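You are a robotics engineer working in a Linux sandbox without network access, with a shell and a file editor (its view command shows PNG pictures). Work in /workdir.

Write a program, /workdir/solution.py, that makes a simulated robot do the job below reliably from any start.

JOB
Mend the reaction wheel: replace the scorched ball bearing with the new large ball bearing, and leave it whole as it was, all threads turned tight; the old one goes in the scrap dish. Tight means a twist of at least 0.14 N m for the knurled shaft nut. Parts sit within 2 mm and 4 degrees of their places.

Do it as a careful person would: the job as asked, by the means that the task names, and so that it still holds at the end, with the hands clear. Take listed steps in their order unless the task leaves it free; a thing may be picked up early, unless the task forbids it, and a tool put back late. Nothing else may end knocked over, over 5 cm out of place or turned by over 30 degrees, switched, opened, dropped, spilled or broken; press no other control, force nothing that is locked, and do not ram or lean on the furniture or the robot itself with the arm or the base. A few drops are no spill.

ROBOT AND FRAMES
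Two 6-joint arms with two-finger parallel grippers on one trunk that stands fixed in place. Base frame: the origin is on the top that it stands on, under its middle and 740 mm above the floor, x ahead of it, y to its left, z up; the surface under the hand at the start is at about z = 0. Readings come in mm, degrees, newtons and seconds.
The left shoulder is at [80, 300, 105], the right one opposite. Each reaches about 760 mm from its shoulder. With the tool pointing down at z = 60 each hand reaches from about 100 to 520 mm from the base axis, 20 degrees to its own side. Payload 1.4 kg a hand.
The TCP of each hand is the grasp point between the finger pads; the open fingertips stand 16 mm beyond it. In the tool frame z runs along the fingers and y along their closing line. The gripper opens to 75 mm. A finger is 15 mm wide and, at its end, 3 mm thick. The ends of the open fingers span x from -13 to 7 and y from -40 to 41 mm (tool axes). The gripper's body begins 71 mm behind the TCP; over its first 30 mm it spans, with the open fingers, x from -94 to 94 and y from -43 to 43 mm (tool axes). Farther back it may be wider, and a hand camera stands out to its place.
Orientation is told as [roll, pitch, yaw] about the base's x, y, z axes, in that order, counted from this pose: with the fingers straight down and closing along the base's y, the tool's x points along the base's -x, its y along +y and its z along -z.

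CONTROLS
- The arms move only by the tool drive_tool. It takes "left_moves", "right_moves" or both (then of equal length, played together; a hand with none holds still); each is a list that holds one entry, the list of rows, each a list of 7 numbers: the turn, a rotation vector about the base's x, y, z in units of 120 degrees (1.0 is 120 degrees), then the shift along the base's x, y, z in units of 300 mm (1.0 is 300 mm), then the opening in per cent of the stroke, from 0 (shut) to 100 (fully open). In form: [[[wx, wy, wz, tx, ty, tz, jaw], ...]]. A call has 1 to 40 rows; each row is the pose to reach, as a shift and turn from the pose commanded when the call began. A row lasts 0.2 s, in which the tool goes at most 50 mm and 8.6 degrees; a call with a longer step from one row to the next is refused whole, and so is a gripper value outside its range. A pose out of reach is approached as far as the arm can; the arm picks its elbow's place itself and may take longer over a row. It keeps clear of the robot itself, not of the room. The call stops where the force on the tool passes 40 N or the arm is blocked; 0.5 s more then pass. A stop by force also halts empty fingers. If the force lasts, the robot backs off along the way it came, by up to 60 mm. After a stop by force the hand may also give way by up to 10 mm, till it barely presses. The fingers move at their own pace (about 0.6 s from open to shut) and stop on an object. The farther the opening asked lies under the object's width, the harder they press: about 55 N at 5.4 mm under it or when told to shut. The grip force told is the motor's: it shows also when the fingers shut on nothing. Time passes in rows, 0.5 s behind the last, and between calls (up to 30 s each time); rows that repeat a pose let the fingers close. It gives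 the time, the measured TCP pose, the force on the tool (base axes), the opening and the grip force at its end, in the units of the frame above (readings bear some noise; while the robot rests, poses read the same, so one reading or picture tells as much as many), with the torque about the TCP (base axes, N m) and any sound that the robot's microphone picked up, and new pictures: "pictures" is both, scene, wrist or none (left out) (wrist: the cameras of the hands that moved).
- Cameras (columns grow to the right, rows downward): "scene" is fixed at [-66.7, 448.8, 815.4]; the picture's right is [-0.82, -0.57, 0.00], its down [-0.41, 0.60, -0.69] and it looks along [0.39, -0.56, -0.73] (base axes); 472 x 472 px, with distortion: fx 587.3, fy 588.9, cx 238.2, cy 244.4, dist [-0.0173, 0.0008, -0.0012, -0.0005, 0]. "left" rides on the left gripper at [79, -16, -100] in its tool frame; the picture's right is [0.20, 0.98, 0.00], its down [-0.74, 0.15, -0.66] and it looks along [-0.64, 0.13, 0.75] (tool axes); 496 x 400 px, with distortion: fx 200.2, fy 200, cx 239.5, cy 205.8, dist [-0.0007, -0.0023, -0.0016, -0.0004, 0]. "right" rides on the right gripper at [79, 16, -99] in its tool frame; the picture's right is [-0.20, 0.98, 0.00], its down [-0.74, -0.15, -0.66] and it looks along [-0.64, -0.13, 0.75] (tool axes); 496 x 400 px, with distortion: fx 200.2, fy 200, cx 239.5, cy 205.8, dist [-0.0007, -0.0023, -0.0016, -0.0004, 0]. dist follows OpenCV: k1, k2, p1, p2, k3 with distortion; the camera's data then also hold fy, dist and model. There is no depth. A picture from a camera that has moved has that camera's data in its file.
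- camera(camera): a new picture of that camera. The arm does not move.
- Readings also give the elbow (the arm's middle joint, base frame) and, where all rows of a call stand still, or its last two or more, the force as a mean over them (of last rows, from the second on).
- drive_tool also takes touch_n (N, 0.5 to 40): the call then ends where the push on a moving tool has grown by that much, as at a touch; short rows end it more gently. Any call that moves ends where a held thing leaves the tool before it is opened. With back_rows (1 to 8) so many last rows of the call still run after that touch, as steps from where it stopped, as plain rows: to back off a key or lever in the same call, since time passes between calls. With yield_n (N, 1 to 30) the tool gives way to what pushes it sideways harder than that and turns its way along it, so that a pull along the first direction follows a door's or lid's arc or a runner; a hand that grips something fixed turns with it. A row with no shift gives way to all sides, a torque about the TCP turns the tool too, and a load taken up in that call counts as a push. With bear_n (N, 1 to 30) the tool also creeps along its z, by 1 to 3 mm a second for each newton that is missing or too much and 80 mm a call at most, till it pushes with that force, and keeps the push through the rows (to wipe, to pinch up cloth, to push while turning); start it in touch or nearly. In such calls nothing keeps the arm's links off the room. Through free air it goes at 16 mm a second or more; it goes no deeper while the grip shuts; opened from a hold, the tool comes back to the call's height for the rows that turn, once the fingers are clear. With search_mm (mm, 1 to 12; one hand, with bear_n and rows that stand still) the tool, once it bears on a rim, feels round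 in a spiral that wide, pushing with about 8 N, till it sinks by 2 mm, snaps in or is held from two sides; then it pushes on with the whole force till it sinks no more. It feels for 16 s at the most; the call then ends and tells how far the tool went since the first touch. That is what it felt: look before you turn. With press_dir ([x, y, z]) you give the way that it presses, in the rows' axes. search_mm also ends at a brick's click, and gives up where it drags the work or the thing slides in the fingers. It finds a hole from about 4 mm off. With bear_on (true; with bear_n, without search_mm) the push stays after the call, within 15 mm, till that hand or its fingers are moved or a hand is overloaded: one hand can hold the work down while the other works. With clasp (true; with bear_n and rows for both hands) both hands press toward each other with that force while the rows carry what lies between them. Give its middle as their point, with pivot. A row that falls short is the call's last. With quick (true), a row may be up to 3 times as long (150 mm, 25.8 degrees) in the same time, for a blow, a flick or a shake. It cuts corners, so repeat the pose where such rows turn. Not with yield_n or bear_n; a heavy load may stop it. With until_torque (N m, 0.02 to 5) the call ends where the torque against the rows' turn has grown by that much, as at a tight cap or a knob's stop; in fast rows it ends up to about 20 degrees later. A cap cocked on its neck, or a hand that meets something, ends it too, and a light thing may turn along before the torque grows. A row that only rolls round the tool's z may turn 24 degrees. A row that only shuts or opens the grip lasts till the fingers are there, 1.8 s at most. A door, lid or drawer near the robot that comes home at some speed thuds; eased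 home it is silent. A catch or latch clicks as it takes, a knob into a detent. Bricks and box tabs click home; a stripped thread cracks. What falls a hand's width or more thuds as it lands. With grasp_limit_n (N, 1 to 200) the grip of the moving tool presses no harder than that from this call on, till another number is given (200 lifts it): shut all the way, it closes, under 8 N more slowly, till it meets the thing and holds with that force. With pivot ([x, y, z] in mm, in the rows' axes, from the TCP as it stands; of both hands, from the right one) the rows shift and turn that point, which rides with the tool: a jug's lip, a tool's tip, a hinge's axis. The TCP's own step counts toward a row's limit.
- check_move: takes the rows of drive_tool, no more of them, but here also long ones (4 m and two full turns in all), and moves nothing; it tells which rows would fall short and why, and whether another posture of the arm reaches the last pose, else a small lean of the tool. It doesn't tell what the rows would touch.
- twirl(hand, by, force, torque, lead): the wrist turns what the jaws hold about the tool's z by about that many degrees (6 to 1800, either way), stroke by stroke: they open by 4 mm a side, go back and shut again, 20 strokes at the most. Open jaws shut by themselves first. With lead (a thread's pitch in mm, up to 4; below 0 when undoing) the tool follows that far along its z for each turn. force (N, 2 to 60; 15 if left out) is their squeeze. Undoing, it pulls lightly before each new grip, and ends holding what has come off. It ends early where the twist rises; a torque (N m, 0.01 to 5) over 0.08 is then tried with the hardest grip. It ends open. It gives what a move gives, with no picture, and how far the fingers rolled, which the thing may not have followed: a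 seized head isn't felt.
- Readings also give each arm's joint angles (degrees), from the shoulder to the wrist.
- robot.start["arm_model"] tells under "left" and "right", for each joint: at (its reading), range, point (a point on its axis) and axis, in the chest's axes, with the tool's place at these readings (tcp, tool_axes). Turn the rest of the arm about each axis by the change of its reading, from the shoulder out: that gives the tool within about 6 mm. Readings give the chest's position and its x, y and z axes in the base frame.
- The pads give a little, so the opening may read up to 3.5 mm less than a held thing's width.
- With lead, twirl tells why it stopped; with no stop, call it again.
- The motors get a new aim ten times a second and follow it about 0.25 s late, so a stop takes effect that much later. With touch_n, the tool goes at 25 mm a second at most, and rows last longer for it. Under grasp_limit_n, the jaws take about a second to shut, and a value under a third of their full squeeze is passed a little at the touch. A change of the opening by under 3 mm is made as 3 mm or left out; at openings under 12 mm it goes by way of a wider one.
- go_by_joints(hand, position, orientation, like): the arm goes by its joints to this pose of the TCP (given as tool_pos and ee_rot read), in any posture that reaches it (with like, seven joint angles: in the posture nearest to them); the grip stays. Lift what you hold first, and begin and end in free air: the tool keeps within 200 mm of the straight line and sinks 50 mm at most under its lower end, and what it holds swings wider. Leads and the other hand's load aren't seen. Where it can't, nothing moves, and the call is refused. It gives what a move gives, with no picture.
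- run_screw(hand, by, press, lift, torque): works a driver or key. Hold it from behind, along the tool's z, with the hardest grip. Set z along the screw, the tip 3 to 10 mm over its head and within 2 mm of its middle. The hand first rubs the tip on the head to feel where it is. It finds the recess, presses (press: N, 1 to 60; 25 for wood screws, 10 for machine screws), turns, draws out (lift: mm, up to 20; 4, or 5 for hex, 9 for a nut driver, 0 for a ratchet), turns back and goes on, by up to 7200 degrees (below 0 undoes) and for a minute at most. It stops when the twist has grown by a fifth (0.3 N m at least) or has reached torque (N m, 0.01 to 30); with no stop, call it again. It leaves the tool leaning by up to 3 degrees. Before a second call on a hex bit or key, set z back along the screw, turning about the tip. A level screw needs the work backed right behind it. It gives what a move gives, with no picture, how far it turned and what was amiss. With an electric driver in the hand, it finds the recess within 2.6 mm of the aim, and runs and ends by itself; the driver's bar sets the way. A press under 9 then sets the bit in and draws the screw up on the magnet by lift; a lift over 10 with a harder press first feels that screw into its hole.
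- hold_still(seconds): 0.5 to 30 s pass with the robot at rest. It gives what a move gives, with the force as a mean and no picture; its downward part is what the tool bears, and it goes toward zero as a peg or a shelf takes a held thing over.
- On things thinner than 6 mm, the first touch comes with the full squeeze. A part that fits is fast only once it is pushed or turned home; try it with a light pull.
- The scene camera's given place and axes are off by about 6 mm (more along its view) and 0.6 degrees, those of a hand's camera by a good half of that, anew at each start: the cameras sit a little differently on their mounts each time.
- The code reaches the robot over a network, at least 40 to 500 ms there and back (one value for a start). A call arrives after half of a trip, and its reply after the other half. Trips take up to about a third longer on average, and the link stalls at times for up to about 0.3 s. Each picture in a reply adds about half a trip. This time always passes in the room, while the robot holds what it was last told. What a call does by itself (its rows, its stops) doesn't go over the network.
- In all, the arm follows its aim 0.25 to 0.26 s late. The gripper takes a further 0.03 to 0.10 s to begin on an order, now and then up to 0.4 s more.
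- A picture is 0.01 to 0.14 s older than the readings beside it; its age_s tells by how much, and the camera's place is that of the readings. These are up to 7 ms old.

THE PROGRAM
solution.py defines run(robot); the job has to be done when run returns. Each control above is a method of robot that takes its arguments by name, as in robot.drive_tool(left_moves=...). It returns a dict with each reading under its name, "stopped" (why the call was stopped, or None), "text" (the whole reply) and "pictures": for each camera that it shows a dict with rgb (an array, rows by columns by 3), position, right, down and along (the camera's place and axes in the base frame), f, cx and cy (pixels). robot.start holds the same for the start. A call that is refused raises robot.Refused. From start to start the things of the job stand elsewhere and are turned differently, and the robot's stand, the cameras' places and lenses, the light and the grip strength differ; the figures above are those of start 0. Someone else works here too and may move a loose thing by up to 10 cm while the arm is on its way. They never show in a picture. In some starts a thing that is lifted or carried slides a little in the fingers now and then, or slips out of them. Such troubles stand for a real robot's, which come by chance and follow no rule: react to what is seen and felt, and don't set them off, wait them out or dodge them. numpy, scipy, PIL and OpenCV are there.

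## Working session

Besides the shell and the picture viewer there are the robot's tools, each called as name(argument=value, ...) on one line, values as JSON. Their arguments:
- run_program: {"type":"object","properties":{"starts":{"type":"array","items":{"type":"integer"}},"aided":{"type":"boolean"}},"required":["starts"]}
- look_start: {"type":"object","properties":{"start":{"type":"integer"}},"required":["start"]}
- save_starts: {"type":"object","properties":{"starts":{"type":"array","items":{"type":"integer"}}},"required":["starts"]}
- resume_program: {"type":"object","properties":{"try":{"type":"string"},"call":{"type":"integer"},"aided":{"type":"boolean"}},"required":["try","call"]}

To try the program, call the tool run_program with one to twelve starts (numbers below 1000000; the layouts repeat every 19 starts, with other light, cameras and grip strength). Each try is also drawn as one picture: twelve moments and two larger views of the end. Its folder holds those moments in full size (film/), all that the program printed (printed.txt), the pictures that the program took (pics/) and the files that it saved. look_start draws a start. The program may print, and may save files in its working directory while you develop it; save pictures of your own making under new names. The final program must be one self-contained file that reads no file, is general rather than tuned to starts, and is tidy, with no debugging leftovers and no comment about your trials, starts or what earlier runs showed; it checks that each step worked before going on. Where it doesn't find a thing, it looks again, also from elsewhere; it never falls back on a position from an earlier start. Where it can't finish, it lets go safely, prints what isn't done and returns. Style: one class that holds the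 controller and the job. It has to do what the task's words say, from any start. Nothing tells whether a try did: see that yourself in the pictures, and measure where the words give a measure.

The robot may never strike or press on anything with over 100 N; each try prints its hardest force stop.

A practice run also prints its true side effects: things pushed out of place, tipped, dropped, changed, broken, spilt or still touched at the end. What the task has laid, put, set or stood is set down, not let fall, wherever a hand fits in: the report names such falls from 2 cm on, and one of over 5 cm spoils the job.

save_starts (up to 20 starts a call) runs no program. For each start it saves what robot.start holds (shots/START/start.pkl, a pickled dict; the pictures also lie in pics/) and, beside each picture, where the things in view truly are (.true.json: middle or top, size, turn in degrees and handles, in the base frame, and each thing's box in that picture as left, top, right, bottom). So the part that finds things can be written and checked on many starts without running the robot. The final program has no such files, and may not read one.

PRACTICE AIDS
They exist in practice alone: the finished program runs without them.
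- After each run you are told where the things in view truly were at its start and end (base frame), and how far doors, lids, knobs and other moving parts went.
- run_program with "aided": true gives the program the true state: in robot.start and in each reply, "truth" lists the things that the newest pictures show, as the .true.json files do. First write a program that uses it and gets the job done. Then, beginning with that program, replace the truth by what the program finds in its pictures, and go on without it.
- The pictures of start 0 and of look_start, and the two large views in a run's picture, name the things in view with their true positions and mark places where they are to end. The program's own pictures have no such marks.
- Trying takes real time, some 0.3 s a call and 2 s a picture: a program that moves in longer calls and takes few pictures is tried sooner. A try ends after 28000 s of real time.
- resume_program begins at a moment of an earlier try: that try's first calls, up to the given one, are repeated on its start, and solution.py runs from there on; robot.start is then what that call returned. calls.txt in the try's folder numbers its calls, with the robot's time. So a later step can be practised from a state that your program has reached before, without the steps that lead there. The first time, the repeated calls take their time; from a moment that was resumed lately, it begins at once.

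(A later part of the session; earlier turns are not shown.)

```bash
cd /workdir/dev; cat p2_eye.py
```

```text
    # ---------------------------------------------------------------- seeing

    def snap(self):
        """The newest picture of the hand's camera, in linear light with the table as white."""
        if self.hand not in self.now['pictures']:
            self.call('camera', camera=self.hand)
        picture = self.now['pictures'].pop(self.hand)
        if self.mount is None:
            axes = np.transpose([picture['right'], picture['down'], picture['along']])
            self.mount = np.linalg.inv(self.read_pose(self.hand)) @ pose(
                picture['position'], Rotation.from_matrix(axes).as_matrix())
        image = (picture['rgb'].astype(np.float32) / 255) ** 2.2
        pixels = image[::4, ::4].reshape(-1, 3)
        light = pixels @ LIGHT
        white = np.median(pixels[light >= np.percentile(light, 75)], axis=0)
        return SimpleNamespace(
            image=image / white, q=self.q, width=self.width, held=self.held,
            matrix=np.array([[picture['f'], 0, picture['cx']],
                             [0, picture.get('fy', picture['f']), picture['cy']], [0, 0, 1]]),
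            dist=np.array(picture.get('dist', np.zeros(5)), float))

    def orient(self, view):
        """Place a view's camera by the arm's model as it stands, and mask the hand in it."""
        view.tool = self.true_chain(view.q)[0]
        view.camera = view.tool @ self.mount
        view.eye = view.camera[:3, 3]
        view.blind = self.shade(view, [carry(view.tool, c) for c in self.hand_pieces(view.width)])
        return view

    @staticmethod
    def hand_pieces(width):
        """Corners of convex pieces that make up the hand, in tool axes."""
        pieces = [box(BODY)]
        for side in (1, -1):
            sections = [box([(x, 7), (side * width / 2, side * (width / 2 + thick)), (z,)])
                        for z, x, thick in FINGER_SECTIONS]
            pieces += [np.vstack(pair) for pair in zip(sections, sections[1:])]
        return pieces

    @staticmethod
    def project(view, points):
        local = (np.asarray(points, float) - view.eye) @ view.camera[:3, :3]
        x, y = np.moveaxis(local[..., :2] / np.maximum(local[..., 2:], 1.0), -1, 0)
        k1, k2, p1, p2, k3 = view.dist
        r = np.minimum(x * x + y * y, 3.5)
        gain = 1 + r * (k1 + r * (k2 + r * k3))
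        bent = np.stack([x * gain + 2 * p1 * x * y + p2 * (r + 2 * x * x),
                         y * gain + p1 * (r + 2 * y * y) + 2 * p2 * x * y], -1)
        return bent * np.diag(view.matrix)[:2] + view.matrix[:2, 2]

    @staticmethod
    def ground(view, pixels, height):
        """Where the rays through pixels meet a level plane; far away for those that rise."""
        flat = cv2.undistortPoints(np.reshape(pixels, (-1, 1, 2)).astype(float), view.matrix,
                                   view.dist)[:, 0]
        rays = np.c_[flat, np.ones(len(flat))] @ view.camera[:3, :3].T
        return view.eye + rays * (height - view.eye[2]) / np.minimum(rays[:, 2:], -1e-3)

    def shade(self, view, pieces, margin=2):
        """A mask of what convex pieces cover in a view."""
        mask = np.zeros(view.image.shape[:2], np.uint8)
        for piece in pieces:
            corners = np.clip(self.project(view, piece), -3e4, 3e4).round().astype(np.int32)
            cv2.fillConvexPoly(mask, cv2.convexHull(corners), 1)
        return cv2.dilate(mask, np.ones((2 * margin + 1,) * 2, np.uint8))

    @staticmethod
    def sample(image, pixels, border=0.0, mode=cv2.INTER_LINEAR):
        grid = pixels.astype(np.float32).reshape(-1, pixels.shape[-2], 2)
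        values = cv2.remap(image, grid, None, mode, borderValue=(border,) * 4)
        return values.reshape(pixels.shape[:-1] + image.shape[2:])

    def hides(self, mask, pixels):
        inner = np.pad(mask[4:-4, 4:-4], 4, constant_values=1)
        return self.sample(inner, pixels, 1, cv2.INTER_NEAREST) > 0

    def trace(self, view, frame, outline):
        """An outline's points in the base frame and in the picture, with its normals there."""
        edges = outline(carry(np.linalg.inv(frame), view.eye))
        points = carry(frame, edges[:, :3])
        pixels = self.project(view, points)
        along = unit(self.project(view, carry(frame, edges[:, :3] + 0.2 * edges[:, 3:])) - pixels)
        return points, pixels, along[:, ::-1] * [-1, 1]

    def scan(self, view, frame, outline, plane, blind, shifts):
        """The one of these shifts that lays an outline on the strongest rising edges."""
        points, _, normals = self.trace(view, frame, outline)
        pixels = self.project(view, points + shifts[:, None])
        smooth = np.sqrt(np.maximum(cv2.GaussianBlur(plane, (0, 0), 0.8), 0) + 0.01)
        low, high = (self.sample(smooth, pixels + step * normals) for step in (-1.5, 1.5))
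        scores = (np.clip(high - low, -0.1, 0.25) * ~self.hides(blind, pixels)).mean(axis=1)
        return nudge(frame, np.r_[shifts[scores.argmax()], 0, 0, 0]), scores.max()

    def fit(self, view, frame, doubt, outline, plane, blind, is_edge, reaches=(4, 2.5, 1.5, 1.5)):
        """Move a pose till its outline lies on the picture's edges; doubt is its covariance."""
        twist, prior = np.zeros(6), np.linalg.inv(doubt)
        for reach in reaches:
            start = nudge(frame, twist)
            points, pixels, normals = self.trace(view, start, outline)
            steps = np.arange(-reach - 3, reach + 3.01, 0.5)
            across = pixels[:, None] + steps[:, None] * normals[:, None]
            along = (normals[:, ::-1] * [0.7, -0.7])[:, None]
            values = sum(self.sample(plane, across + k * along, mode=cv2.INTER_CUBIC)
                         for k in (-1, 0, 1)) / 3
            slope = ndimage.gaussian_filter1d(values, 1.5, axis=1, order=1)
            rows, peak = np.arange(len(points)), slope[:, 6:-6].argmax(axis=1) + 6
            a, b, c = (slope[rows, peak + k] for k in (-1, 0, 1))
            offset = steps[peak] + 0.25 * (a - c) / np.minimum(a - 2 * b + c, -1e-9)
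            shown = ~self.hides(blind, pixels)
            good = shown & (b >= a) & (b >= c) & is_edge(values[rows, peak - 4],
                                                         values[rows, peak + 4])
            pull = np.stack([((self.project(view, points + 0.05 * axis) - pixels) * normals).sum(1)
                             for axis in np.eye(3)], -1) / 0.05
            jacobian = np.c_[pull, np.radians(np.cross(points - start[:3, 3], pull))][good]
            offset, change = offset[good], np.zeros(6)
            for loose in (4, 2, 1, 1, 1):
                miss = offset - jacobian @ change
                weight = 1 / (0.3 ** 2 * (1 + (miss / (0.2 * reach * loose)) ** 2))
                known = jacobian.T @ (jacobian * weight[:, None]) + prior
                change = np.linalg.solve(known, jacobian.T @ (weight * offset) - prior @ twist)
            twist = twist + change
        count = int((np.abs(offset - jacobian @ change) < 0.5).sum())
        return SimpleNamespace(pose=nudge(frame, twist), doubt=np.linalg.inv(known), count=count,
                               share=count / max(shown.sum(), 1))

    def fit_fingers(self, view):
        """Find the camera's true place on the hand from the fingers' outlines."""
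        edges = []
        for side in (1, -1):
            corners = (FINGER_EDGE + [0, view.width / 2, 0]) * [1, side, 1]
            corners[-1] = corners[-2] + 0.65 * (corners[-1] - corners[-2])
            for start, end, count in zip(corners, corners[1:], (12, 3, 2, 8, 8)):
                edges.append(stroke(start, end, count) * [1, 1, 1, -side, -side, -side])
        edges = np.vstack(edges)
        self.orient(view)
        plane, blind = view.image @ LIGHT, np.zeros_like(view.blind)
        shifts = box([np.arange(-14, 14.1)] * 2 + [(-6, 0, 6)]) @ view.camera[:3, :3].T
        rough = self.scan(view, view.tool, lambda eye: edges, plane, blind, shifts)[0]
        found = self.fit(view, rough, np.diag([25.0] * 3 + [1e-4] * 3), lambda eye: edges, plane,
                         blind, lambda low, high: (low < 0.35 * high) & (high > 0.2))
        return carry(np.linalg.inv(view.tool), found.pose[:3, 3]), found.count

    @staticmethod
    def jig_outline(eye):
        edges = []
        for start, end in zip(PLATE, np.roll(PLATE, -1, axis=0)):
            faces_eye = (start + end) @ (eye[:2] - start) > 0
            height = 0 if faces_eye else PLATE_TOP
            edges += [stroke([*a, height], [*b, height], 20) for a, b in
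                      ((start, start + 0.55 * (end - start)), (start + 0.45 * (end - start), end))]
        for start, end, count in zip(LABEL, np.roll(LABEL, -1, axis=0), (3, 30, 3, 30)):
            edges.append(stroke([*start, PLATE_TOP + 0.2], [*end, PLATE_TOP + 0.2], count))
        return np.vstack(edges)

    @staticmethod
    def part_outline(name, eye):
        """The round edges of a part that show to an eye at that place in the part's frame."""
        part, edges = PARTS[name], []
        face = -1 if part.under and eye[2] < part.top / 2 else 1
        for height, radius, side in part.rings if face > 0 else part.under:
            points = ring(height if face > 0 else part.top - height, radius, side * face)
            normals = UP + part.slope * unit(points[:, :3] * [1, 1, 0])
            facing = ((eye - points[:, :3]) * normals).sum(axis=1)
            edges.append(points[facing >= min(facing.max(), 0)] if part.slope else points)
        if part.lip and (face < 0 or not part.under):
            points = ring(0, part.lip, -face)
            edges.append(points[((eye - points[:, :3]) * unit(points[:, :3])).sum(axis=1) > 35])
        return np.vstack(edges)

    def on_shaft(self, name, height=None):
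        """A part's pose in the wheel: at a height over its seat, or where it is known to be."""
        height = self.stack[name] if height is None else height
        return self.jig @ pose(UP * (PARTS[name].seat + height))

    def behind_load(self, view):
        """A mask of what the hand and its load hide."""
        if not view.held:
            return view.blind
        load = carry(view.tool @ view.held.pose, solid(PARTS[view.held.name].profile))
        return view.blind | self.shade(view, [load], 3)

    def fit_jig(self, view, reaches=(6, 3, 2, 1.5)):
        """Fit the jig's plate and label; also give the fit's slope along the unknowns."""
        self.orient(view)
        pieces = [carry(self.jig, solid(TRAY))]
        pieces += [carry(self.on_shaft(name), solid(PARTS[name].profile)) for name in self.stack]
        lever = np.eye(6)
        lever[:3, 3:] = np.radians(np.cross(np.eye(3), self.jig[:3, 3] - view.tool[:3, 3])).T
        hand = np.c_[self.true_chain(view.q)[1], np.kron(np.eye(2), view.tool[:3, :3]), np.eye(6)]
        slope = np.c_[-lever @ hand, np.eye(6)[:, [0, 1, 5]]]
        plane, blind = view.image @ LIGHT, self.behind_load(view) | self.shade(view, pieces, 3)
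        # A wide search can take the label's edge for the plate's, so narrower ones compete with it.
        fits = [self.fit(view, self.jig, slope @ self.doubt @ slope.T, self.jig_outline, plane,
                         blind, lambda low, high: (low < 0.12 * high) & (high > 0.2), reaches[k:])
                for k in range(len(reaches) - 2)]
        return max(fits, key=lambda found: found.count), slope

    def register(self, view, reaches=(6, 3, 2, 1.5)):
        """Correct the arm's model by the jig in a view; tell whether the jig was seen."""
        keep = np.ones(21)
        keep[12:18] = np.exp(-np.abs(view.q - self.q_seen).max() / 40)
        drift = (1 - keep[12] ** 2) * np.square([1] * 3 + [0.3] * 3)
        self.error *= keep
        self.doubt *= np.outer(keep, keep)
        self.doubt[12:18, 12:18] += np.diag(drift + np.square([0.3] * 3 + [0.1] * 3))
        self.q_seen = view.q
        found, slope = self.fit_jig(view, reaches)
        if found.count < 30 or found.share <= 0.45:
            return False
        before = slope @ self.doubt @ slope.T
        gain = self.doubt @ slope.T @ np.linalg.inv(before)
        seen = np.linalg.inv(view.tool) @ found.pose
        for _ in range(3):
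            self.error += gain @ gap(self.true_chain(view.q)[0] @ seen, self.jig)
        self.doubt += gain @ (found.doubt - before) @ gain.T
        self.orient(view)
        return True

    def look(self):
        view = self.snap()
        self.register(view)
        return view

    def scan_part(self, view, name, frame, shifts):
        return self.scan(view, frame, partial(self.part_outline, name),
                         view.image @ PARTS[name].channel, view.blind, shifts)

    def refit(self, view, name, frame, doubt):
        part = PARTS[name]
        plane = view.image @ part.channel

        def outline(eye):
            edges = self.part_outline(name, eye)
            if name == 'nut':  # its rim is dark against the table, but light against the jig
                across = edges[:, :3] * np.array([[[0.87, 0.87, 1]], [[1.13, 1.13, 1]]])
                inside, outside = self.sample(plane, self.project(view, carry(frame, across)))
                on_rim = np.linalg.norm(edges[:, :2], axis=1) > part.radius - 1
                edges[on_rim & (outside < 0.4 * inside), 3:] *= -1
            return edges

        found = self.fit(view, frame, doubt, outline, plane, view.blind,
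                         lambda low, high: high - low > part.step)
        found.good = found.count >= 14 and found.share > 0.35
        return found

    def fit_part(self, view, name, frame, spread, span=0):
        """Fit a part near a pose; spread: its doubt sideways, in height and in tilt."""
        if span:
            steps = np.arange(-span, span + 0.1, max(0.8, span / 25))
            frame = self.scan_part(view, name, frame, box([steps, steps, [0]]))[0]
        side, height, tilt = spread
        axes = linalg.block_diag(np.eye(3), frame[:3, :3])
        doubt = axes @ np.diag(np.square([side, side, height, tilt, tilt, 0.01])) @ axes.T
        return self.refit(view, name, frame, doubt)

    def nut_hole(self, view, frame):
        """The middle of the dark hole in the nut's top, taken to be at that pose's height."""
        edges, plane = ring(*PARTS['nut'].rings[0]), view.image @ LIGHT
        steps = np.arange(-4, 4.1, 0.5)
        frame = self.scan(view, frame, lambda eye: edges, plane, view.blind,
                          box([steps, steps, [0]]))[0]
        found = self.fit(view, frame, np.diag(np.square([2, 2] + [0.01] * 4)), lambda eye: edges,
                         plane, view.blind, lambda low, high: low < 0.7 * high, (2, 1.5))
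        return carry(found.pose, UP * PARTS['nut'].top) if found.count >= 12 else None

    def nut_height(self, view, guess):
        """The nut's height over its seat, or None if it is not seen on the shaft's axis."""
        hole = self.nut_hole(view, self.on_shaft('nut', guess))
        if hole is None:
            return None
        ray, aside = hole - view.eye, (hole - self.jig[:3, 3])[:2]
        back = aside @ ray[:2] / (ray[:2] @ ray[:2])
        return guess - back * ray[2] if np.linalg.norm(aside - back * ray[:2]) < 0.9 else None

    def shaft_height(self, view, name):
        """How far over its seat a view shows a part on the shaft, or None if it isn't there."""
        if name == 'nut':
            heights = [self.nut_height(view, guess) for guess in (2, 6)]
            return next((height for height in heights if height is not None), None)
        shifts = box([[0], [0], np.arange(-2, SHAFT_TIP - PARTS[name].seat, 0.8)])
        frame = self.scan_part(view, name, self.on_shaft(name, 0), shifts)[0]
        found = self.fit_part(view, name, frame, (0.3, 2, 1.5))
        if not found.good or np.linalg.norm(found.pose[:2, 3] - self.jig[:2, 3]) > 4:
            return None
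        rim = carry(found.pose, circle(*PARTS[name].profile[0]))[:, 2]
        return max(rim.mean(), rim.max() - 1.5) - PARTS[name].seat

    def blobs(self, view, colour, height):
        """The outlines of all patches of a colour, as points on a level plane."""
        mask = colour(*np.moveaxis(cv2.GaussianBlur(view.image, (0, 0), 0.6), -1, 0))
        mask = cv2.morphologyEx((mask & (view.blind == 0)).astype(np.uint8), cv2.MORPH_CLOSE,
                                np.ones((3, 3), np.uint8))
        for contour in cv2.findContours(mask, cv2.RETR_EXTERNAL, cv2.CHAIN_APPROX_NONE)[0]:
            if len(contour) >= 6:
                points = self.ground(view, contour, height)[:, :2]
                if np.linalg.norm(points - self.column, axis=1).max() < 780:
                    yield points.astype(np.float32)

    def patches(self, view, name):
        """The middles of patches that may be a part's face, at the height that this has upright."""
        (_, inner, _), (height, outer, _) = PARTS[name].rings
        for points in self.blobs(view, PARTS[name].colour, height):
            middle, size = cv2.minEnclosingCircle(points)
            ray = np.r_[middle, height] - view.eye
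            if (0.65 * inner < size < 2.4 * (inner if name == 'nut' else outer)
                    and ray @ view.camera[:3, 2] > 30 and np.linalg.norm(ray) < 480):
                yield np.r_[middle, height]

    def colours(self, view, frame, height, radius):
        """The colours round a circle on a part, as far as they show."""
        pixels = self.project(view, carry(frame, circle(height, radius, 24)))[None]
        return self.sample(view.image, pixels)[~self.hides(view.blind, pixels)]

    def looks_like(self, view, name, frame):
        """Whether a part's face has the looks that it should have."""
        part = PARTS[name]
        high, low = (height for height, _, _ in part.rings)
        if part.under and carry(np.linalg.inv(frame), view.eye)[2] < part.top / 2:
            high = low = part.top - high
        if name != 'nut':
            face = self.colours(view, frame, (high + low) / 2, part.tint)
            return len(face) > 8 and part.colour(*face.T).mean() > 0.4
        hole, face, rim = (self.colours(view, frame, high, radius) for radius in (2, 6.3, 10))
        return (min(map(len, (hole, face, rim))) > 12 and hole.mean() < 0.4 * face.mean()
                and face.std() < 0.3 * face.mean() and np.ptp(rim.mean(axis=0)) < 0.3 * rim.mean())

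    def shows_collar(self, view, frame):
        """Whether the nut's face in view has the dark crescent that its collar casts."""
        eye = carry(np.linalg.inv(frame), view.eye)
        rays = unit(circle(0, 1, 24))
        rays = rays[rays @ unit(eye * [1, 1, 0]) > 0.6]
        points = rays * np.arange(6.5, 11.6, 0.5)[:, None, None] + UP * 14 * (eye[2] > 7)
        light = self.sample(view.image @ LIGHT, self.project(view, carry(frame, points)))
        return np.median(light.min(axis=0) / (light[0] + 1e-3)) < 0.72

    def sightings(self, view, name):
        """Fits of a part in a view: as it lay before, and flat on the table at each patch."""
        starts = [self.places[name]] if name in self.places else []
        flat = turned_over(name, np.eye(4)) if starts and starts[0][2, 2] < 0 else np.eye(4)
        starts += [pose(middle * [1, 1, 0]) @ flat for middle in self.patches(view, name)
                   if not self.on_jig(middle, 0)]
        fits = [self.fit_part(view, name, start, (4, 2.5, 0.3), 7 + PARTS[name].rings[1][1] / 2)
                for start in starts if (start[:3, 3] - view.eye) @ view.camera[:3, 2] > 30]
        return [found for found in fits if found.count >= 22 and found.share > 0.42
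                and self.looks_like(view, name, found.pose)]

    def lies(self, name, eye, ray):
        """All poses in which a dropped part may show a face along a ray."""
        part = PARTS[name]
        height = part.rings[1][0]
        for tilt, count in TILTS if part.under else TILTS[:3]:
            for direction in np.arange(count) * 360 / count:
                axes = turn(turn(UP * direction)[:, 0] * tilt)
                level = height * axes[2, 2] + part.radius * np.sin(np.radians(tilt))
                for ledge in (0, *LEDGES) if angle(axes[:, 2], -ray) < 72 else ():
                    face = eye + ray * (ledge + level - eye[2]) / ray[2]
                    central = np.linalg.norm((face - self.jig[:3, 3])[:2]) < part.radius + 57
                    if (not self.on_jig(face, -10) if ledge == 0 else
                            self.on_jig(face, 10) if ledge == LEDGES[0] else central):
                        yield pose(face - height * axes[:, 2], axes)

    def guesses(self, view, name):
        """Fits of a part in a view, however it may lie; the best come first."""
        steps = np.arange(-4, 4.1) * PARTS[name].radius / 15
        shifts, fits = box([steps, steps, [0]]) @ view.camera[:3, :3].T, []
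        for middle in self.patches(view, name):
            tries = [self.scan_part(view, name, frame, shifts)
                     for frame in self.lies(name, view.eye, middle - view.eye)
                     if not self.on_leaflet(frame[:3, 3])]
            for frame, _ in sorted(tries, key=lambda pair: -pair[1])[:4]:
                found = self.fit_part(view, name, frame, (5, 6, 10))
                if name == 'nut' and self.shows_collar(view, found.pose):
                    found = self.fit_part(view, name, turned_over(name, found.pose), (5, 6, 10))
                if found.count >= 20 and found.good and self.looks_like(view, name, found.pose):
                    fits.append(found)
        return sorted(fits, key=lambda found: -found.count)

    def agreed_pose(self, views, name):
        """The pose of a part that fits several views best, or None if none fits two of them."""
        options = []
        for found in (found for view in views for found in self.guesses(view, name)[:6]):
            counts = []
            for view in views * 2:
                found = self.refit(view, name, found.pose, found.doubt + 0.3 * np.eye(6))
                counts.append(found.count * (found.good
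                                             and self.looks_like(view, name, found.pose)))
            if np.count_nonzero(counts[len(views):]) >= 2:
                options.append((sum(counts[len(views):]), found.pose))
        return max(options, key=lambda option: option[0], default=(0, None))[1]

    def on_jig(self, point, margin):
        local = carry(np.linalg.inv(self.jig), [*point[:2], 0])[:2]
        return bool(np.all(np.abs(local) < PLATE.max(axis=0) + margin))

    def on_leaflet(self, point):
        return point[0] > self.jig[0, 3] + LEAFLET_GAP and any(
            x < point[0] and abs(y - point[1]) < radius for x, y, radius, _ in self.wall)

    def see_dish(self, view):
        """The scrap dish's pose as fitted in a view, or None."""
        def outline(eye):
            return silhouette(box(DISH.spans), eye)

        plane, blind, fits = view.image @ NOT_RED, self.behind_load(view), []
        steps = np.arange(-24, 24.1, 3)
        for points in self.blobs(view, DISH.colour, DISH.top / 2):
            middle, sides, _ = cv2.minAreaRect(points)
            if 50 < max(sides) < 220:
                rough = max((self.scan(view, pose([*middle, 0], turn(UP * yaw)), outline, plane,
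                                       blind, box([steps, steps, [0]]))
                             for yaw in range(0, 180, 8)), key=lambda pair: pair[1])[0]
                fits.append(self.fit(view, rough, np.diag(np.square([6, 6, 2.5, 0.3, 0.3, 6])),
                                     outline, plane, blind, lambda low, high: low < 0.6 * high,
                                     WIDE_REACHES))
        return max((found for found in fits if found.count >= 30 and found.share > 0.35),
                   key=lambda found: found.count, default=None)

    def find_jig(self, view, known):
        """Look for the jig at any turn: round its known place, or else under the blue cover."""
        self.orient(view)
        cover, best = PARTS['cover'], (45, None)
        plane = view.image @ LIGHT
        steps = np.arange(-24, 24.1, 3)
        if known is None:
            patches = self.blobs(view, is_blue, cover.seat + cover.rings[-1][0])
            middles = [middle for middle, size in map(cv2.minEnclosingCircle, patches)
                       if 40 < size < 95]
        else:
            middles = (known + circle(0, 30, 4))[:, :2]
        for middle in middles:
            tries = [self.scan(view, pose([*middle, 0], turn(UP * yaw)), self.jig_outline, plane,
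                               view.blind, box([steps, steps, [0]])) for yaw in range(-180, 180, 5)]
            for frame, _ in sorted(tries, key=lambda pair: -pair[1])[:6]:
                self.error[18:] = [*frame[:2, 3], gap(frame, np.eye(4))[5]]
                count = self.fit_jig(view, WIDE_REACHES)[0].count
                if count > best[0]:
                    best = (count, self.error[18:].copy())
        return best

    def clear_table(self, views):
        """A grid of table points, and how far each is from all that isn't plain, bare table."""
        grid = box([np.arange(0, 700, 5), np.arange(-750, 750, 5), [0]])
        clear = np.zeros(len(grid), bool)
        for view in views:
            light = np.log(cv2.GaussianBlur(view.image @ LIGHT, (0, 0), 1) + 0.01)
            rough = cv2.morphologyEx(light, cv2.MORPH_GRADIENT, np.ones((3, 3), np.uint8))
            tint = np.ptp(cv2.blur(view.image, (3, 3)), axis=2)
            taken = (light < np.log(0.4)) | (rough > 0.1) | (tint > 0.16) | (view.blind > 0)
            pixels = self.project(view, grid).reshape(300, -1, 2)
            clear |= (~self.hides(taken.astype(np.uint8), pixels).ravel()
                      & (np.linalg.norm(grid - view.eye, axis=1) < 600))
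        room = ndimage.distance_transform_edt(np.pad(clear.reshape(300, -1), 1))[1:-1, 1:-1]
        return grid, 5 * room.ravel()
```

```bash
cd /workdir/dev; cat p3_hand.py p9_main.py
```

```text
    # ---------------------------------------------------------------- reaching and carrying

    @staticmethod
    def grip_of(name, lean=0.0):
        """An upright part's pose in tool axes when it is gripped with the hand leaning outward."""
        axes = leaning(lean)
        toe = ((PAD_MIDDLE - FINGER_EDGE[1:3]) @ axes[:, 2]).max()
        return pose(PAD_MIDDLE - axes[:, 2] * (PARTS[name].toe + toe), axes)

    @staticmethod
    def lean_in(grip):
        """The outward lean of the hand that stands a gripped part upright."""
        return np.degrees(np.arctan2(-grip[0, 2], -grip[2, 2]))

    def stance(self):
        """A grip whose foot is under the held part when that is as upright as it can be put."""
        part, grip = PARTS[self.held.name], self.held.pose
        lean = np.clip(self.lean_in(grip), *PUT_LEANS)
        axes = turn([0, lean - self.lean_in(grip), 0]) @ grip[:3, :3]
        middle = carry(grip, UP * part.top / 2)
        points = np.vstack([carry(grip, solid(part.profile)), *self.hand_pieces(self.width)[1:]])
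        return pose(middle + axes[:, 2] * ((points - middle) @ axes[:, 2]).min(), axes)

    def hand_for(self, foot, grip, yaw=0.0):
        """The hand's pose that stands a gripped part upright at foot."""
        axes = turn(UP * (self.bearing_of(foot) + yaw)) @ DOWN
        axes = tilt_to(axes @ grip[:3, 2], UP) @ axes
        return pose(foot - axes @ grip[:3, 3], axes)

    def eased(self, goal, pivot, leeway=0):
        """A pose of the hand, tipped about a point and shifted outward as far as the arm needs."""
        outward, sideways, _ = turn(UP * self.bearing_of(pivot)).T
        for shift, tip in sorted(product(range(0, leeway + 1, 20), range(0, 66, 2)), key=sum):
            tipped = pose(outward * shift) @ about(pivot, turn(-sideways * tip)) @ goal
            if self.joints_for(tipped) is not None:
                return tipped
        raise LookupError('a place is out of reach')

    def reach(self, foot, grip, yaw=0.0):
        return self.eased(self.hand_for(foot, grip, yaw), foot)

    def raised(self, goal, height):
        goal = pose(UP * height) @ goal
        pivot = carry(goal, self.held.pose[:3, 3] if self.held else [0, 0, 0])
        return self.eased(goal, pivot, 80)

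    def yaw_of(self, grip):
        """How far the hand is rolled from facing away from the arm's column."""
        heading = turn(-UP * self.bearing_of(carry(self.tool, grip[:3, 3]))) @ self.tool[:3, 1]
        return np.degrees(np.arctan2(-heading[0], heading[1]))

    def obstacles(self, skip=None):
        """Upright cylinders (x, y, radius, top) round all that the hand has to keep off."""
        mast = self.now['chest position'][:2]
        cylinders = [(*mast, 48, 85), (*mast, 28, 900), (*self.column, 62, 900),
                     (self.column[0], -self.column[1], 62, 900), *self.wall]
        cylinders += [(*self.jig[:2, 3], radius, height) for height, radius in TRAY]
        cylinders += [(*carry(self.jig, [*corner * 0.6, 0])[:2], 46, 12) for corner in PLATE]
        cylinders += [(*snag[:2], 50, 95) for snag in self.snags]
        stands = {**self.places, **{name: self.on_shaft(name) for name in self.stack}}
        stands.pop(skip, None)
        for name, frame in stands.items():
            if name == 'dish':
                cylinders += [(*carry(frame, [x, y, 0])[:2], 25, DISH.top)
                              for x in (-35, 0, 35) for y in (-20, 20)]
                continue
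            for height, radius in PARTS[name].profile:
                rim = carry(frame, circle(height, radius, 8))
                cylinders.append((*rim.mean(axis=0)[:2], radius, rim[:, 2].max()))
        return np.array(cylinders)

    def hand_points(self, width):
        """Points all over the hand and its load, in tool axes."""
        pieces = self.hand_pieces(width) + [box(CAMERA_BODY)]
        pieces += [(box(CARRIAGE) + [0, width / 2, 0]) * [1, side, 1] for side in (1, -1)]
        points = [(piece[:, None] + share * (piece - piece[:, None])).reshape(-1, 3)
                  for piece in pieces for share in (0.25, 0.5)]
        if self.held:
            points.append(carry(self.held.pose, solid(PARTS[self.held.name].profile[:2])[::4]))
        return np.unique(np.vstack(points).round(1), axis=0)

    @staticmethod
    def clearances(goal, points, obstacles):
        """How far points in tool axes stay from each of the obstacles."""
        points = carry(goal, points)
        aside = np.linalg.norm(points[:, None, :2] - obstacles[:, :2], axis=2) - obstacles[:, 2]
        return np.maximum(aside, points[:, 2:] - obstacles[:, 3]).min(axis=0)

    def route(self, goal):
        """Poses up, across and down to a goal. A load is kept as low as is safe."""
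        move, points = gap(goal, self.tool), self.hand_points(max(self.jaw, self.width))
        if np.linalg.norm(move[:2]) < 12 and np.linalg.norm(move[3:]) < 15:
            return [goal]
        obstacles, options = self.obstacles(), []
        obstacles = obstacles[obstacles[:, 3] < 500]
        for level in (46 if self.held else 96) + np.arange(0, 73, 12):
            lifts = [level - carry(end, points)[:, 2].min() for end in (self.tool, goal)]
            start = self.raised(self.tool, lifts[0]) if lifts[0] > 3 else self.tool
            end = self.raised(goal, lifts[1]) if lifts[1] > 0 else goal
            ends = (self.solve(start, self.q)[0], self.joints_for(end, SLACK))
            room = min(self.clearances(self.true_chain(self.between(*ends, share))[0], points,
                                       obstacles).min() for share in np.linspace(0.08, 0.92, 12))
            options.append((room - level / 12,
                            [start] * int(lifts[0] > 3) + [end] + [goal] * int(lifts[1] > 0)))
            if room > 9:
                return options[-1][1]
        return max(options, key=lambda option: option[0])[1]

    def travel(self, foot, grip, yaw=0.0):
        self.go(*self.route(self.reach(foot, grip, yaw)), pictures='wrist')

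    def rise(self, height):
        """Go straight up, leaning outward where the arm needs that."""
        self.go(self.raised(self.tool, height), speed=100, free=False, pictures='wrist')

    def align(self, goal_in, side, height=None, tries=4):
        """Look and correct until the hand is at the pose that goal_in reads from the view."""
        for attempt in range(tries + 1):
            goal = goal_in(self.look())
            miss = gap(goal, self.tool)
            worst = max(np.linalg.norm(miss[:2]) / side, abs(miss[2]) / (height or 1.2 * side),
                        np.linalg.norm(miss[3:5]) / max(side, 1.2))
            if worst < 1 + 0.2 * attempt or attempt == tries:
                return
            self.go(goal, pictures='wrist')

    def grasp(self, name, frame, squeeze=200):
        """Shut the fingers on a part that stands at frame."""
        self.set_jaw(0, grasp_limit_n=squeeze)
        if not -4 < self.width - PARTS[name].width < 1.5:
            raise RuntimeError('the %s could not be gripped' % name)
        self.held = SimpleNamespace(name=name, pose=np.linalg.inv(self.tool) @ frame)

    def release(self, spare=12):
        name, self.held = self.held.name, None
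        self.set_jaw(PARTS[name].width + spare)

    def load_foot(self):
        return carry(self.tool, self.held.pose[:3, 3])

    def gauge(self, view, spread=(1.5, 1.5, 1.5)):
        """Measure how the held part sits, also if it has slid or swung between the pads."""
        name, frame = self.held.name, view.tool @ self.held.pose
        steps = np.arange(-10, 10.1)
        shifts = box([steps, [0], steps + 3]) @ view.tool[:3, :3].T
        swings = [about(PAD_MIDDLE, turn([0, swing, 0])) for swing in range(-24, 25, 6)]
        slid = max((self.scan_part(view, name, view.tool @ swing @ self.held.pose, shifts)
                    for swing in swings), key=lambda pair: pair[1])[0]
        found = self.fit_part(view, name, frame, spread, 4)
        other = self.fit_part(view, name, slid, (2, 2, 4))
        if other.count > 1.3 * found.count + 3:
            found = other
        if found.good:
            self.held.pose = np.linalg.inv(view.tool) @ found.pose

    # ---------------------------------------------------------------- the job

    def recover(self, name):
        """After a setback: empty the hand, and find out whether the part is in the wheel."""
        if self.held and name not in self.stack:
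            if self.blocked and not self.on_jig(self.load_foot(), 0):
                self.snags.append(self.load_foot())
            self.rise(max(self.clear_height(name) - self.load_height(), 0))
            self.set_down()
            return
        self.held = None
        self.set_jaw(min(max(self.width, PARTS[name].width) + 14, 75))
        self.rise(max(140 - self.tool[2, 3], 0))
        if name not in self.places:
            self.travel(self.over_seat('cover', 50), self.shaft_grip('cover'))
            self.check_shaft(self.look(), name)

    def ask_other_hand(self, name):
        """Have the other arm bring a loose part nearer that this one cannot find or get at."""
        self.forget(name)
        self.go(*self.route(self.stand(*REST)))
        helper = copy(self)
        try:
            views = helper.find_wheel(OTHER[self.hand], self.jig[:3, 3])
            if views:
                helper.room = np.maximum(self.room, helper.clear_table(views)[1])
                helper.map_wall()
                helper.pick_up(name)
                helper.set_down()
        except SETBACKS as error:
            print('The other hand could not help, as %s.' % error)
        helper.withdraw()
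        helper.go(*helper.route(helper.stand(*REST)))
        self.forget(name)
        self.read_joints()

    def persist(self, action, name):
        setback = None
        for _ in range(ATTEMPTS):
            try:
                if setback:
                    print('Trying again, as %s.' % setback)
                    self.recover(name)
                if isinstance(setback, LookupError) and name not in self.stack:
                    self.ask_other_hand(name)
                return action(name)
            except SETBACKS as error:
                setback = error
        raise setback

    def withdraw(self):
        """Put down or let go of what is held, and lift the hand clear."""
        if self.held and self.held.name not in self.stack:
            self.rise(max(self.clear_height(self.held.name) - self.load_height(), 0))
            self.set_down()
        self.held = None
        self.set_jaw(75)
        self.rise(max(165 - self.tool[2, 3], 0))

    def steps(self):
        plan = [('take the cover off', self.park, 'cover'),
                ('take the nut off', self.park, 'nut'),
                ('take the flywheel off', self.park, 'flywheel'),
                ('scrap the old bearing', self.scrap, 'old bearing'),
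                ('fit the new bearing', self.press_on, 'new bearing'),
                ('fit the flywheel', self.press_on, 'flywheel'),
                ('fit the small bearing', self.see_to, 'small bearing'),
                ('tighten the nut', self.screw_on, 'nut'),
                ('fit the cover', self.press_on, 'cover'),
                ('see that the old bearing is still in the dish', self.scrap, 'old bearing')]
        return [('find the things', self.survey)] + [
            (text, partial(self.persist, action, name)) for text, action, name in plan]

    def work(self):
        steps = self.steps()
        try:
            while steps:
                steps[0][1]()
                del steps[0]
            print('The wheel is mended.')
        except SETBACKS as error:
            print('Stopped, as %s. Not done: %s.' % (error, ', '.join(text for text, _ in steps)))
        try:
            self.withdraw()
        except SETBACKS as error:
            print('The hand is not clear, as %s.' % error)


def run(robot):
    WheelMender(robot).work()
```

```bash
cd /workdir/dev; cat p4_job.py
```

```text
    # ---------------------------------------------------------------- finding things

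    def stand(self, direction, distance, height, lean):
        """A pose to look from; the direction counts toward the robot's middle."""
        place = self.around(direction * self.inward, distance, height)
        return self.reach(place, pose([0, 0, 0], leaning(lean)))

    def overlook(self, stand):
        self.go(stand, jaw=None if self.held else 75, pictures='wrist')
        return self.snap()

    def find_wheel(self, hand, known=None):
        """Sweep the table with one hand's camera; give the views if they show the wheel."""
        self.learn_arm(OTHER[hand])
        self.go(self.stand(*REST))
        self.learn_arm(hand)
        views = [self.overlook(self.stand(direction, *HIGH_STAND))
                 for direction in (-28, 0, 30, 55, 80)]
        fits = [self.fit_fingers(view) for view in views]
        most = max(count for _, count in fits)
        if most < 30:
            raise RuntimeError('the camera does not show the fingers')
        self.mount[:3, 3] -= np.median([shift for shift, count in fits if count > 0.8 * most], 0)
        tries = [self.find_jig(view, known) for view in views]
        for direction in (68, 42, 15):
            if any(place is not None for _, place in tries):
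                break
            views.append(self.overlook(self.stand(direction, *SEARCH_STANDS[1])))
            tries.append(self.find_jig(views[-1], known))
        best = int(np.argmax([count for count, _ in tries]))
        if tries[best][1] is None:
            return []
        self.error[18:] = tries[best][1]
        for view in [views[best]] + views[:best] + views[best + 1:]:
            self.register(view, WIDE_REACHES)
        return [self.orient(view) for view in views]

    def survey(self):
        """Find the wheel and choose the hand for it; then the dish, the bearing and bare table."""
        views = self.find_wheel('left')
        if not views or self.jig[1, 3] < -40:
            views = self.find_wheel('right')
        if not views:
            raise RuntimeError('the wheel was not found')
        self.main_column = self.column
        self.grid, self.room = self.clear_table(views)
        for name in ('dish', 'new bearing'):
            self.note(views, name)
        self.map_wall()
        for name in ('dish', 'new bearing'):
            self.locate(name)
        self.map_wall()

    def map_wall(self):
        """Take the far edge of the bare table as the foot of the leaflet, which leans back."""
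        taken = (self.room == 0) & (self.grid[:, 0] > self.jig[0, 3] + 95)
        for name, frame in {'wheel': self.jig, **self.places}.items():
            size = {'wheel': 125, 'dish': 100}.get(name, 50)
            taken &= np.linalg.norm(self.grid - frame[:3, 3], axis=1) > size
        rows = np.arange(-600, 601, 30)
        feet = [self.grid[taken & (self.grid[:, 1] == y), 0].min(initial=700) for y in rows]
        self.wall = [(x + depth + 18, y, 18, 30 + 2.5 * depth)
                     for x, y in zip(ndimage.median_filter(feet, 7), rows) if x < 700
                     for depth in (0, 30, 60, 90)]

    def note(self, views, name):
        """Take a thing's place from the fit that is best and that most other fits agree with."""
        if name == 'dish':
            seen = [found for found in map(self.see_dish, views) if found]
        else:
            seen = [found for view in views for found in self.sightings(view, name)]

        def support(found):
            return found.count + sum(other.count for other in seen if np.linalg.norm(
                other.pose[:2, 3] - found.pose[:2, 3]) < 20)

        if seen:
            self.places[name] = max(seen, key=support).pose
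        return bool(seen)

    def forget(self, name):
        if name in self.places:
            self.lost_at[name] = self.places.pop(name)[:3, 3]

    def views_round(self, point):
        """Views of a point from three sides, with the fingertips as close over it as is safe."""
        obstacles, points, views = self.obstacles(), self.hand_points(75), []
        self.jaw, outward = 75, turn(UP * self.bearing_of(point))[:, 0]
        for shift, yaw in product((0, 45, -45, -90), (-60, 0, 60, 30, -30, 90, -90)):
            tips = (point + outward * shift + UP * height for height in (35, 55, 75, 95))
            goals = (self.hand_for(tip, pose(UP * 16, leaning(lean)), yaw)
                     for tip in tips for lean in (25, 12, 38, 0, -15))
            for goal in goals:
                if self.clearances(goal, points, obstacles).min() > 15 and self.is_free(goal):
                    self.go(*self.route(goal), pictures='wrist')
                    views.append(self.look())
                    break
            if len(views) == 3:
                break
        return views

    def inspect(self, name, point):
        """Find out whether and how a part lies near a point."""
        part = PARTS[name]
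        for _ in range(3):
            frame = self.agreed_pose(self.views_round(point + UP * part.top), name)
            self.places.pop(name, None)
            if frame is None:
                return False
            if name != 'nut' and frame[2, 2] < 0:
                frame = turned_over(name, frame)
            self.places[name], before, point = frame, point, self.footing(name, frame)
            if np.linalg.norm((point - before)[:2]) < 50:
                break
        return True

    def strays(self, view):
        """The places of small, unknown things that lie alone on the table under a view."""
        known = np.vstack([self.obstacles(), [*self.column, 105, 0]])  # with the arm's foot
        for middle, size in map(cv2.minEnclosingCircle, self.blobs(view, is_dim, 10)):
            if (10 < size < 30 and np.linalg.norm(view.eye[:2] - middle) < 220
                    and np.all(np.linalg.norm(known[:, :2] - middle, axis=1) > known[:, 2] + 10)
                    and not self.on_leaflet(middle)):
                yield np.r_[middle, 0]

    def search(self, name):
        """Look for a thing from above: first round where it was last, then all over the table."""
        self.forget(name)
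        last, tried = self.lost_at.get(name, self.jig[:3, 3]) * [1, 1, 0], []
        if name != 'dish' and self.inspect(name, last):
            return
        plans = [(direction, *row) for row in SEARCH_STANDS for direction in range(-80, 91, 17)
                 if -row[0] * np.sin(np.radians(direction)) < SIDE_ROOM[0]]
        plans.sort(key=lambda plan: np.linalg.norm(
            (carry(self.stand(*plan), [-15, 0, 100]) - last)[:2]))
        obstacles, points = self.obstacles(), self.hand_points(self.jaw)
        for stand in (self.stand(*plan) for plan in plans):
            if self.clearances(stand, points, obstacles).min() < 15 or not self.is_free(stand):
                continue
            self.go(*self.route(stand), pictures='wrist')
            view = self.look()
            if name == 'dish':
                if self.note([view], name):
                    return
                continue
            likely = [self.footing(name, found.pose) for found in self.guesses(view, name)[:3]]
            for point in likely + list(self.strays(view)):
                is_new = all(np.linalg.norm((point - other)[:2]) > 25 for other in tried)
                if is_new and abs(point[1]) < abs(self.column[1]) + SIDE_ROOM[1]:
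                    tried.append(point)
                    if self.inspect(name, point):
                        return
        raise LookupError('the %s was not found' % name)

    def locate(self, name):
        if name not in self.places:
            self.search(name)
        return self.places[name]

    # ---------------------------------------------------------------- on the table

    @staticmethod
    def footing(name, frame):
        """Where an upright part would stand to be gripped at the same point as one at this pose."""
        core = UP * (PARTS[name].toe + 4.5)
        return carry(frame, core) - core

    @staticmethod
    def askew(frame):
        return abs(frame[2, 2]) < np.cos(np.radians(9))

    def yaws_along(self, frame, point, offset=0):
        """The two yaws at which the pads are parallel to a tilted part's axis, plus an offset."""
        along = np.degrees(np.arctan2(frame[1, 2], frame[0, 2])) - self.bearing_of(point)
        return (along + offset + np.array([0, 180])) % 360 - 180

    def hold_for(self, name, frame):
        """The yaw and the grip that take a part so that it can be stood upright, with most room."""
        foot, options = self.footing(name, frame), []
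        obstacles, points = self.obstacles(name), self.hand_points(PARTS[name].width + 20)
        yaws = self.yaws_along(frame, foot) if self.askew(frame) else np.arange(-105, 106, 15)
        keep_turn = 1.5 if name == 'cover' else 0.1  # the cover goes back on as it was
        for lean in PICK_LEANS:
            grip = self.grip_of(name, lean)
            for yaw in yaws:
                goals = [self.hand_for(foot + UP * height, grip, yaw) for height in (0, 30)]
                needed = self.lean_in(np.linalg.inv(goals[0]) @ frame)
                room = self.clearances(goals[0], points, obstacles)
                cost = (abs(needed) + abs(needed - np.clip(needed, *PUT_LEANS))
                        + keep_turn * abs(yaw)
                        + (np.maximum(15 - room, 0) + 4 * np.maximum(3 - room, 0)).sum())
                options.append((cost, goals, yaw, grip))
        for _, goals, yaw, grip in sorted(options, key=lambda option: option[0]):
            if self.joints_for(goals[1]) is not None and self.is_free(goals[0]):
                return yaw, grip
        raise LookupError('the %s is out of reach' % name)

    def is_wedged(self, name, frame, goal):
        """Whether a part stands on edge beside something that leaves a finger no room."""
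        obstacles = self.obstacles(name)
        return (abs(frame[2, 2]) < 0.35
                and self.clearances(frame, [UP * PARTS[name].top / 2], obstacles).min() > 0
                and self.clearances(goal, self.hand_points(self.jaw), obstacles).min() < -7)

    def draw_out(self, name, frame):
        """Take a part that stands on edge by its faces, and stand it where there is more room."""
        part = PARTS[name]
        middle, self.jaw = carry(frame, UP * part.top / 2), part.top + 20
        obstacles, points = self.obstacles(name), self.hand_points(self.jaw)

        def room(goal):
            return self.clearances(goal, points, obstacles).min()

        goals = [self.hand_for(middle + UP * 3, pose(PAD_MIDDLE, leaning(lean)), yaw)
                 for lean in PICK_LEANS for yaw in self.yaws_along(frame, middle, 90)]
        goal = next((goal for goal in sorted(goals, key=room, reverse=True)
                     if room(goal) > -7 and self.is_free(goal)), None)
        if goal is None:
            raise LookupError('the %s is out of reach' % name)
        away = max(circle(0, 50, 12), key=lambda shift: room(pose(shift) @ goal))
        self.go(*self.route(self.raised(goal, 35)))
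        self.go(goal, speed=70, pictures='wrist')
        self.align(lambda view: goal, 2, tries=2)
        self.forget(name)
        self.set_jaw(0, grasp_limit_n=20)
        if abs(self.width - part.top) < 4:
            self.lost_at[name] = middle + away
            self.go(pose(away + UP * 4) @ goal, pose(away + UP * (part.radius - middle[2])) @ goal,
                    speed=40, free=False)
        self.set_jaw(part.top + 20)
        self.rise(35)

    def hover(self, name):
        """Bring the open fingers over a loose part; give the yaw and the grip that take it."""
        part = PARTS[name]
        for _ in range(4):
            frame = self.locate(name)
            yaw, grip = self.hold_for(name, frame)
            foot, self.jaw = self.footing(name, frame), part.width + 20
            if self.is_wedged(name, frame, self.hand_for(foot, grip, yaw)):
                self.draw_out(name, frame)
                continue
            self.travel(foot + UP * (part.top - part.toe + 24), grip, yaw)
            view = self.look()
            if self.askew(frame):
                return yaw, grip
            if not self.note([view], name):
                self.forget(name)
            elif np.linalg.norm(gap(self.places[name], frame)[:3]) < 12:
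                return yaw, grip
        raise RuntimeError('the %s was not found from near by' % name)

    def pick_up(self, name):
        yaw, grip = self.hover(name)

        def goal_in(view):
            found = self.fit_part(view, name, self.places[name], (2, 1.5, 0.3), 4)
            if found.good:
                self.places[name] = found.pose
            elif angle(self.places[name][:3, 2], UP) < 9:
                raise RuntimeError('the %s is no longer under the hand' % name)
            return self.hand_for(self.footing(name, self.places[name]), grip, yaw)

        foot = self.footing(name, self.places[name])
        above = PARTS[name].top - PARTS[name].toe + 10
        self.go(*[self.hand_for(foot + UP * height, grip, yaw) for height in (above, 0.5)],
                speed=70, pictures='wrist')
        self.align(goal_in, 1.3, 1.1)
        frame = self.places[name]
        self.forget(name)
        self.grasp(name, frame)
        self.rise(18)
        self.gauge(self.look())

    def fetch(self, name):
        """Take a loose part; till it sits straight in the fingers, stand it up and take it anew."""
        for _ in range(6):
            self.pick_up(name)
            if -7 < self.lean_in(self.held.pose) < (9 if name == 'nut' else 39):
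                return
            self.set_down()
        raise RuntimeError('the %s could not be stood upright' % name)

    def parking_spot(self, name):
        """A bare place near the wheel where the hand can stand a part and take it up again."""
        radius, wheel = PARTS[name].radius, self.jig[:3, 3]
        spare = self.room - radius - 22
        for other, frame in self.places.items():
            size = 70 if other == 'dish' else PARTS[other].radius
            apart = 70 if 'cover' in (name, other) else 55
            spare = np.minimum(spare, np.linalg.norm(self.grid - frame[:3, 3], axis=1)
                               - radius - size - apart)
        for snag in self.snags:
            spare = np.minimum(spare, np.linalg.norm((self.grid - snag)[:, :2], axis=1) - 130)
        beyond = self.grid - wheel
        # Weighed are: tight room, the mast, the leaflet, the dish's side and the arms' reach.
        excesses = [(12, -spare), (3, 200 - np.linalg.norm(self.grid, axis=1)),
                    (1.5, beyond[:, 0] - 20), (radius / 80, 60 + beyond[:, 1] * self.inward)]
        excesses += [(1.5, np.abs(np.linalg.norm(self.grid[:, :2] - column, axis=1) - 330) - 75)
                     for column in (self.column, self.main_column)]
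        cost = np.linalg.norm(beyond, axis=1) + sum(weight * np.maximum(excess, 0)
                                                    for weight, excess in excesses)
        obstacles, points = self.obstacles(), self.hand_points(PARTS[name].width + 14)
        stance = self.stance()
        stays_over = angle(self.held.pose[:3, 2], stance[:3, 2]) > 108

        def has_room(spot, grip, yaw):
            goal = self.hand_for(spot, grip, yaw)
            return self.clearances(goal, points, obstacles).min() > 8 and self.is_free(goal)

        for spot in self.grid[np.argsort(cost)[:3000:3]]:
            if has_room(spot, stance, 0) and (not stays_over or any(
                    has_room(spot, self.grip_of(name, PICK_LEANS[0]), yaw) for yaw in (-75, 75))):
                return spot
        raise RuntimeError('there is no room to put the %s down' % name)

    def set_down(self):
        """Stand the held part on a bare place: lower it till the table bears it, and let go."""
        name = self.held.name
        part, spot = PARTS[name], self.parking_spot(name)
        self.travel(spot + UP * 16, self.stance())
        self.gauge(self.look())
        stance = self.stance()
        for depth in (0, 4, 8):
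            self.go(self.reach(spot - UP * depth, stance), speed=30, free=False,
                    push=-part.weight - 1)
            foot = carry(self.tool, stance[:3, 3])
            if foot[2] > -depth - 1:
                break
        self.places[name] = pose(foot * [1, 1, 0])
        if angle(self.held.pose[:3, 2], stance[:3, 2]) > 25:
            self.forget(name)
        self.release()
        self.rise(part.top - part.toe + 16)

    def scrap(self, name):
        """Lay a part in the dish, and see it lying there."""
        if not self.held and name not in self.stack and self.lies_in_dish(name):
            return
        self.take(name)
        for _ in range(4):
            foot = self.locate('dish')[:3, 3] * [1, 1, 0]
            self.travel(foot + UP * 52, self.held.pose)
            view = self.look()
            self.gauge(view)
            if not self.note([view], 'dish'):
                self.search('dish')
            elif np.linalg.norm(self.places['dish'][:2, 3] - foot[:2]) < 25:
                break
        else:
            raise RuntimeError('the dish was not found from near by')
        foot, grip = carry(self.places['dish'], UP * DISH.floor), self.held.pose
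        points = np.vstack([carry(grip, solid(PARTS[name].profile)),
                            *self.hand_pieces(self.width)[1:]])
        lift = foot[2] - carry(self.reach(foot, grip), points)[:, 2].min()
        self.go(*[self.reach(foot + UP * (lift + height), grip) for height in (28, 2)], speed=60)
        if self.load_foot()[2] > foot[2] + lift + 5:
            self.go(self.reach(foot + UP * lift, grip), speed=30, free=False)
        self.places[name] = pose([*self.load_foot()[:2], foot[2]])
        self.release(8)
        if not self.lies_in_dish(name):
            raise RuntimeError('the %s is not seen in the dish' % name)

    def lies_in_dish(self, name):
        """Look whether a part has the dish's colour all round it."""
        place = self.locate(name)[:3, 3] * [1, 1, 0]
        if self.on_jig(place, 20) or np.linalg.norm(place - self.locate('dish')[:3, 3]) > 150:
            return False
        self.travel(place + UP * 56, self.grip_of(name))
        return self.in_dish(self.look(), name)

    def in_dish(self, view, name):
        hulls = [cv2.convexHull(points) for points in self.blobs(view, DISH.colour, DISH.floor)]
        circles = map(cv2.minEnclosingCircle, self.blobs(view, PARTS[name].colour, DISH.floor))
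        return any(11 < size < 40 and cv2.pointPolygonTest(hull, middle, True) > size / 2 + 4
                   for middle, size in circles for hull in hulls)
```

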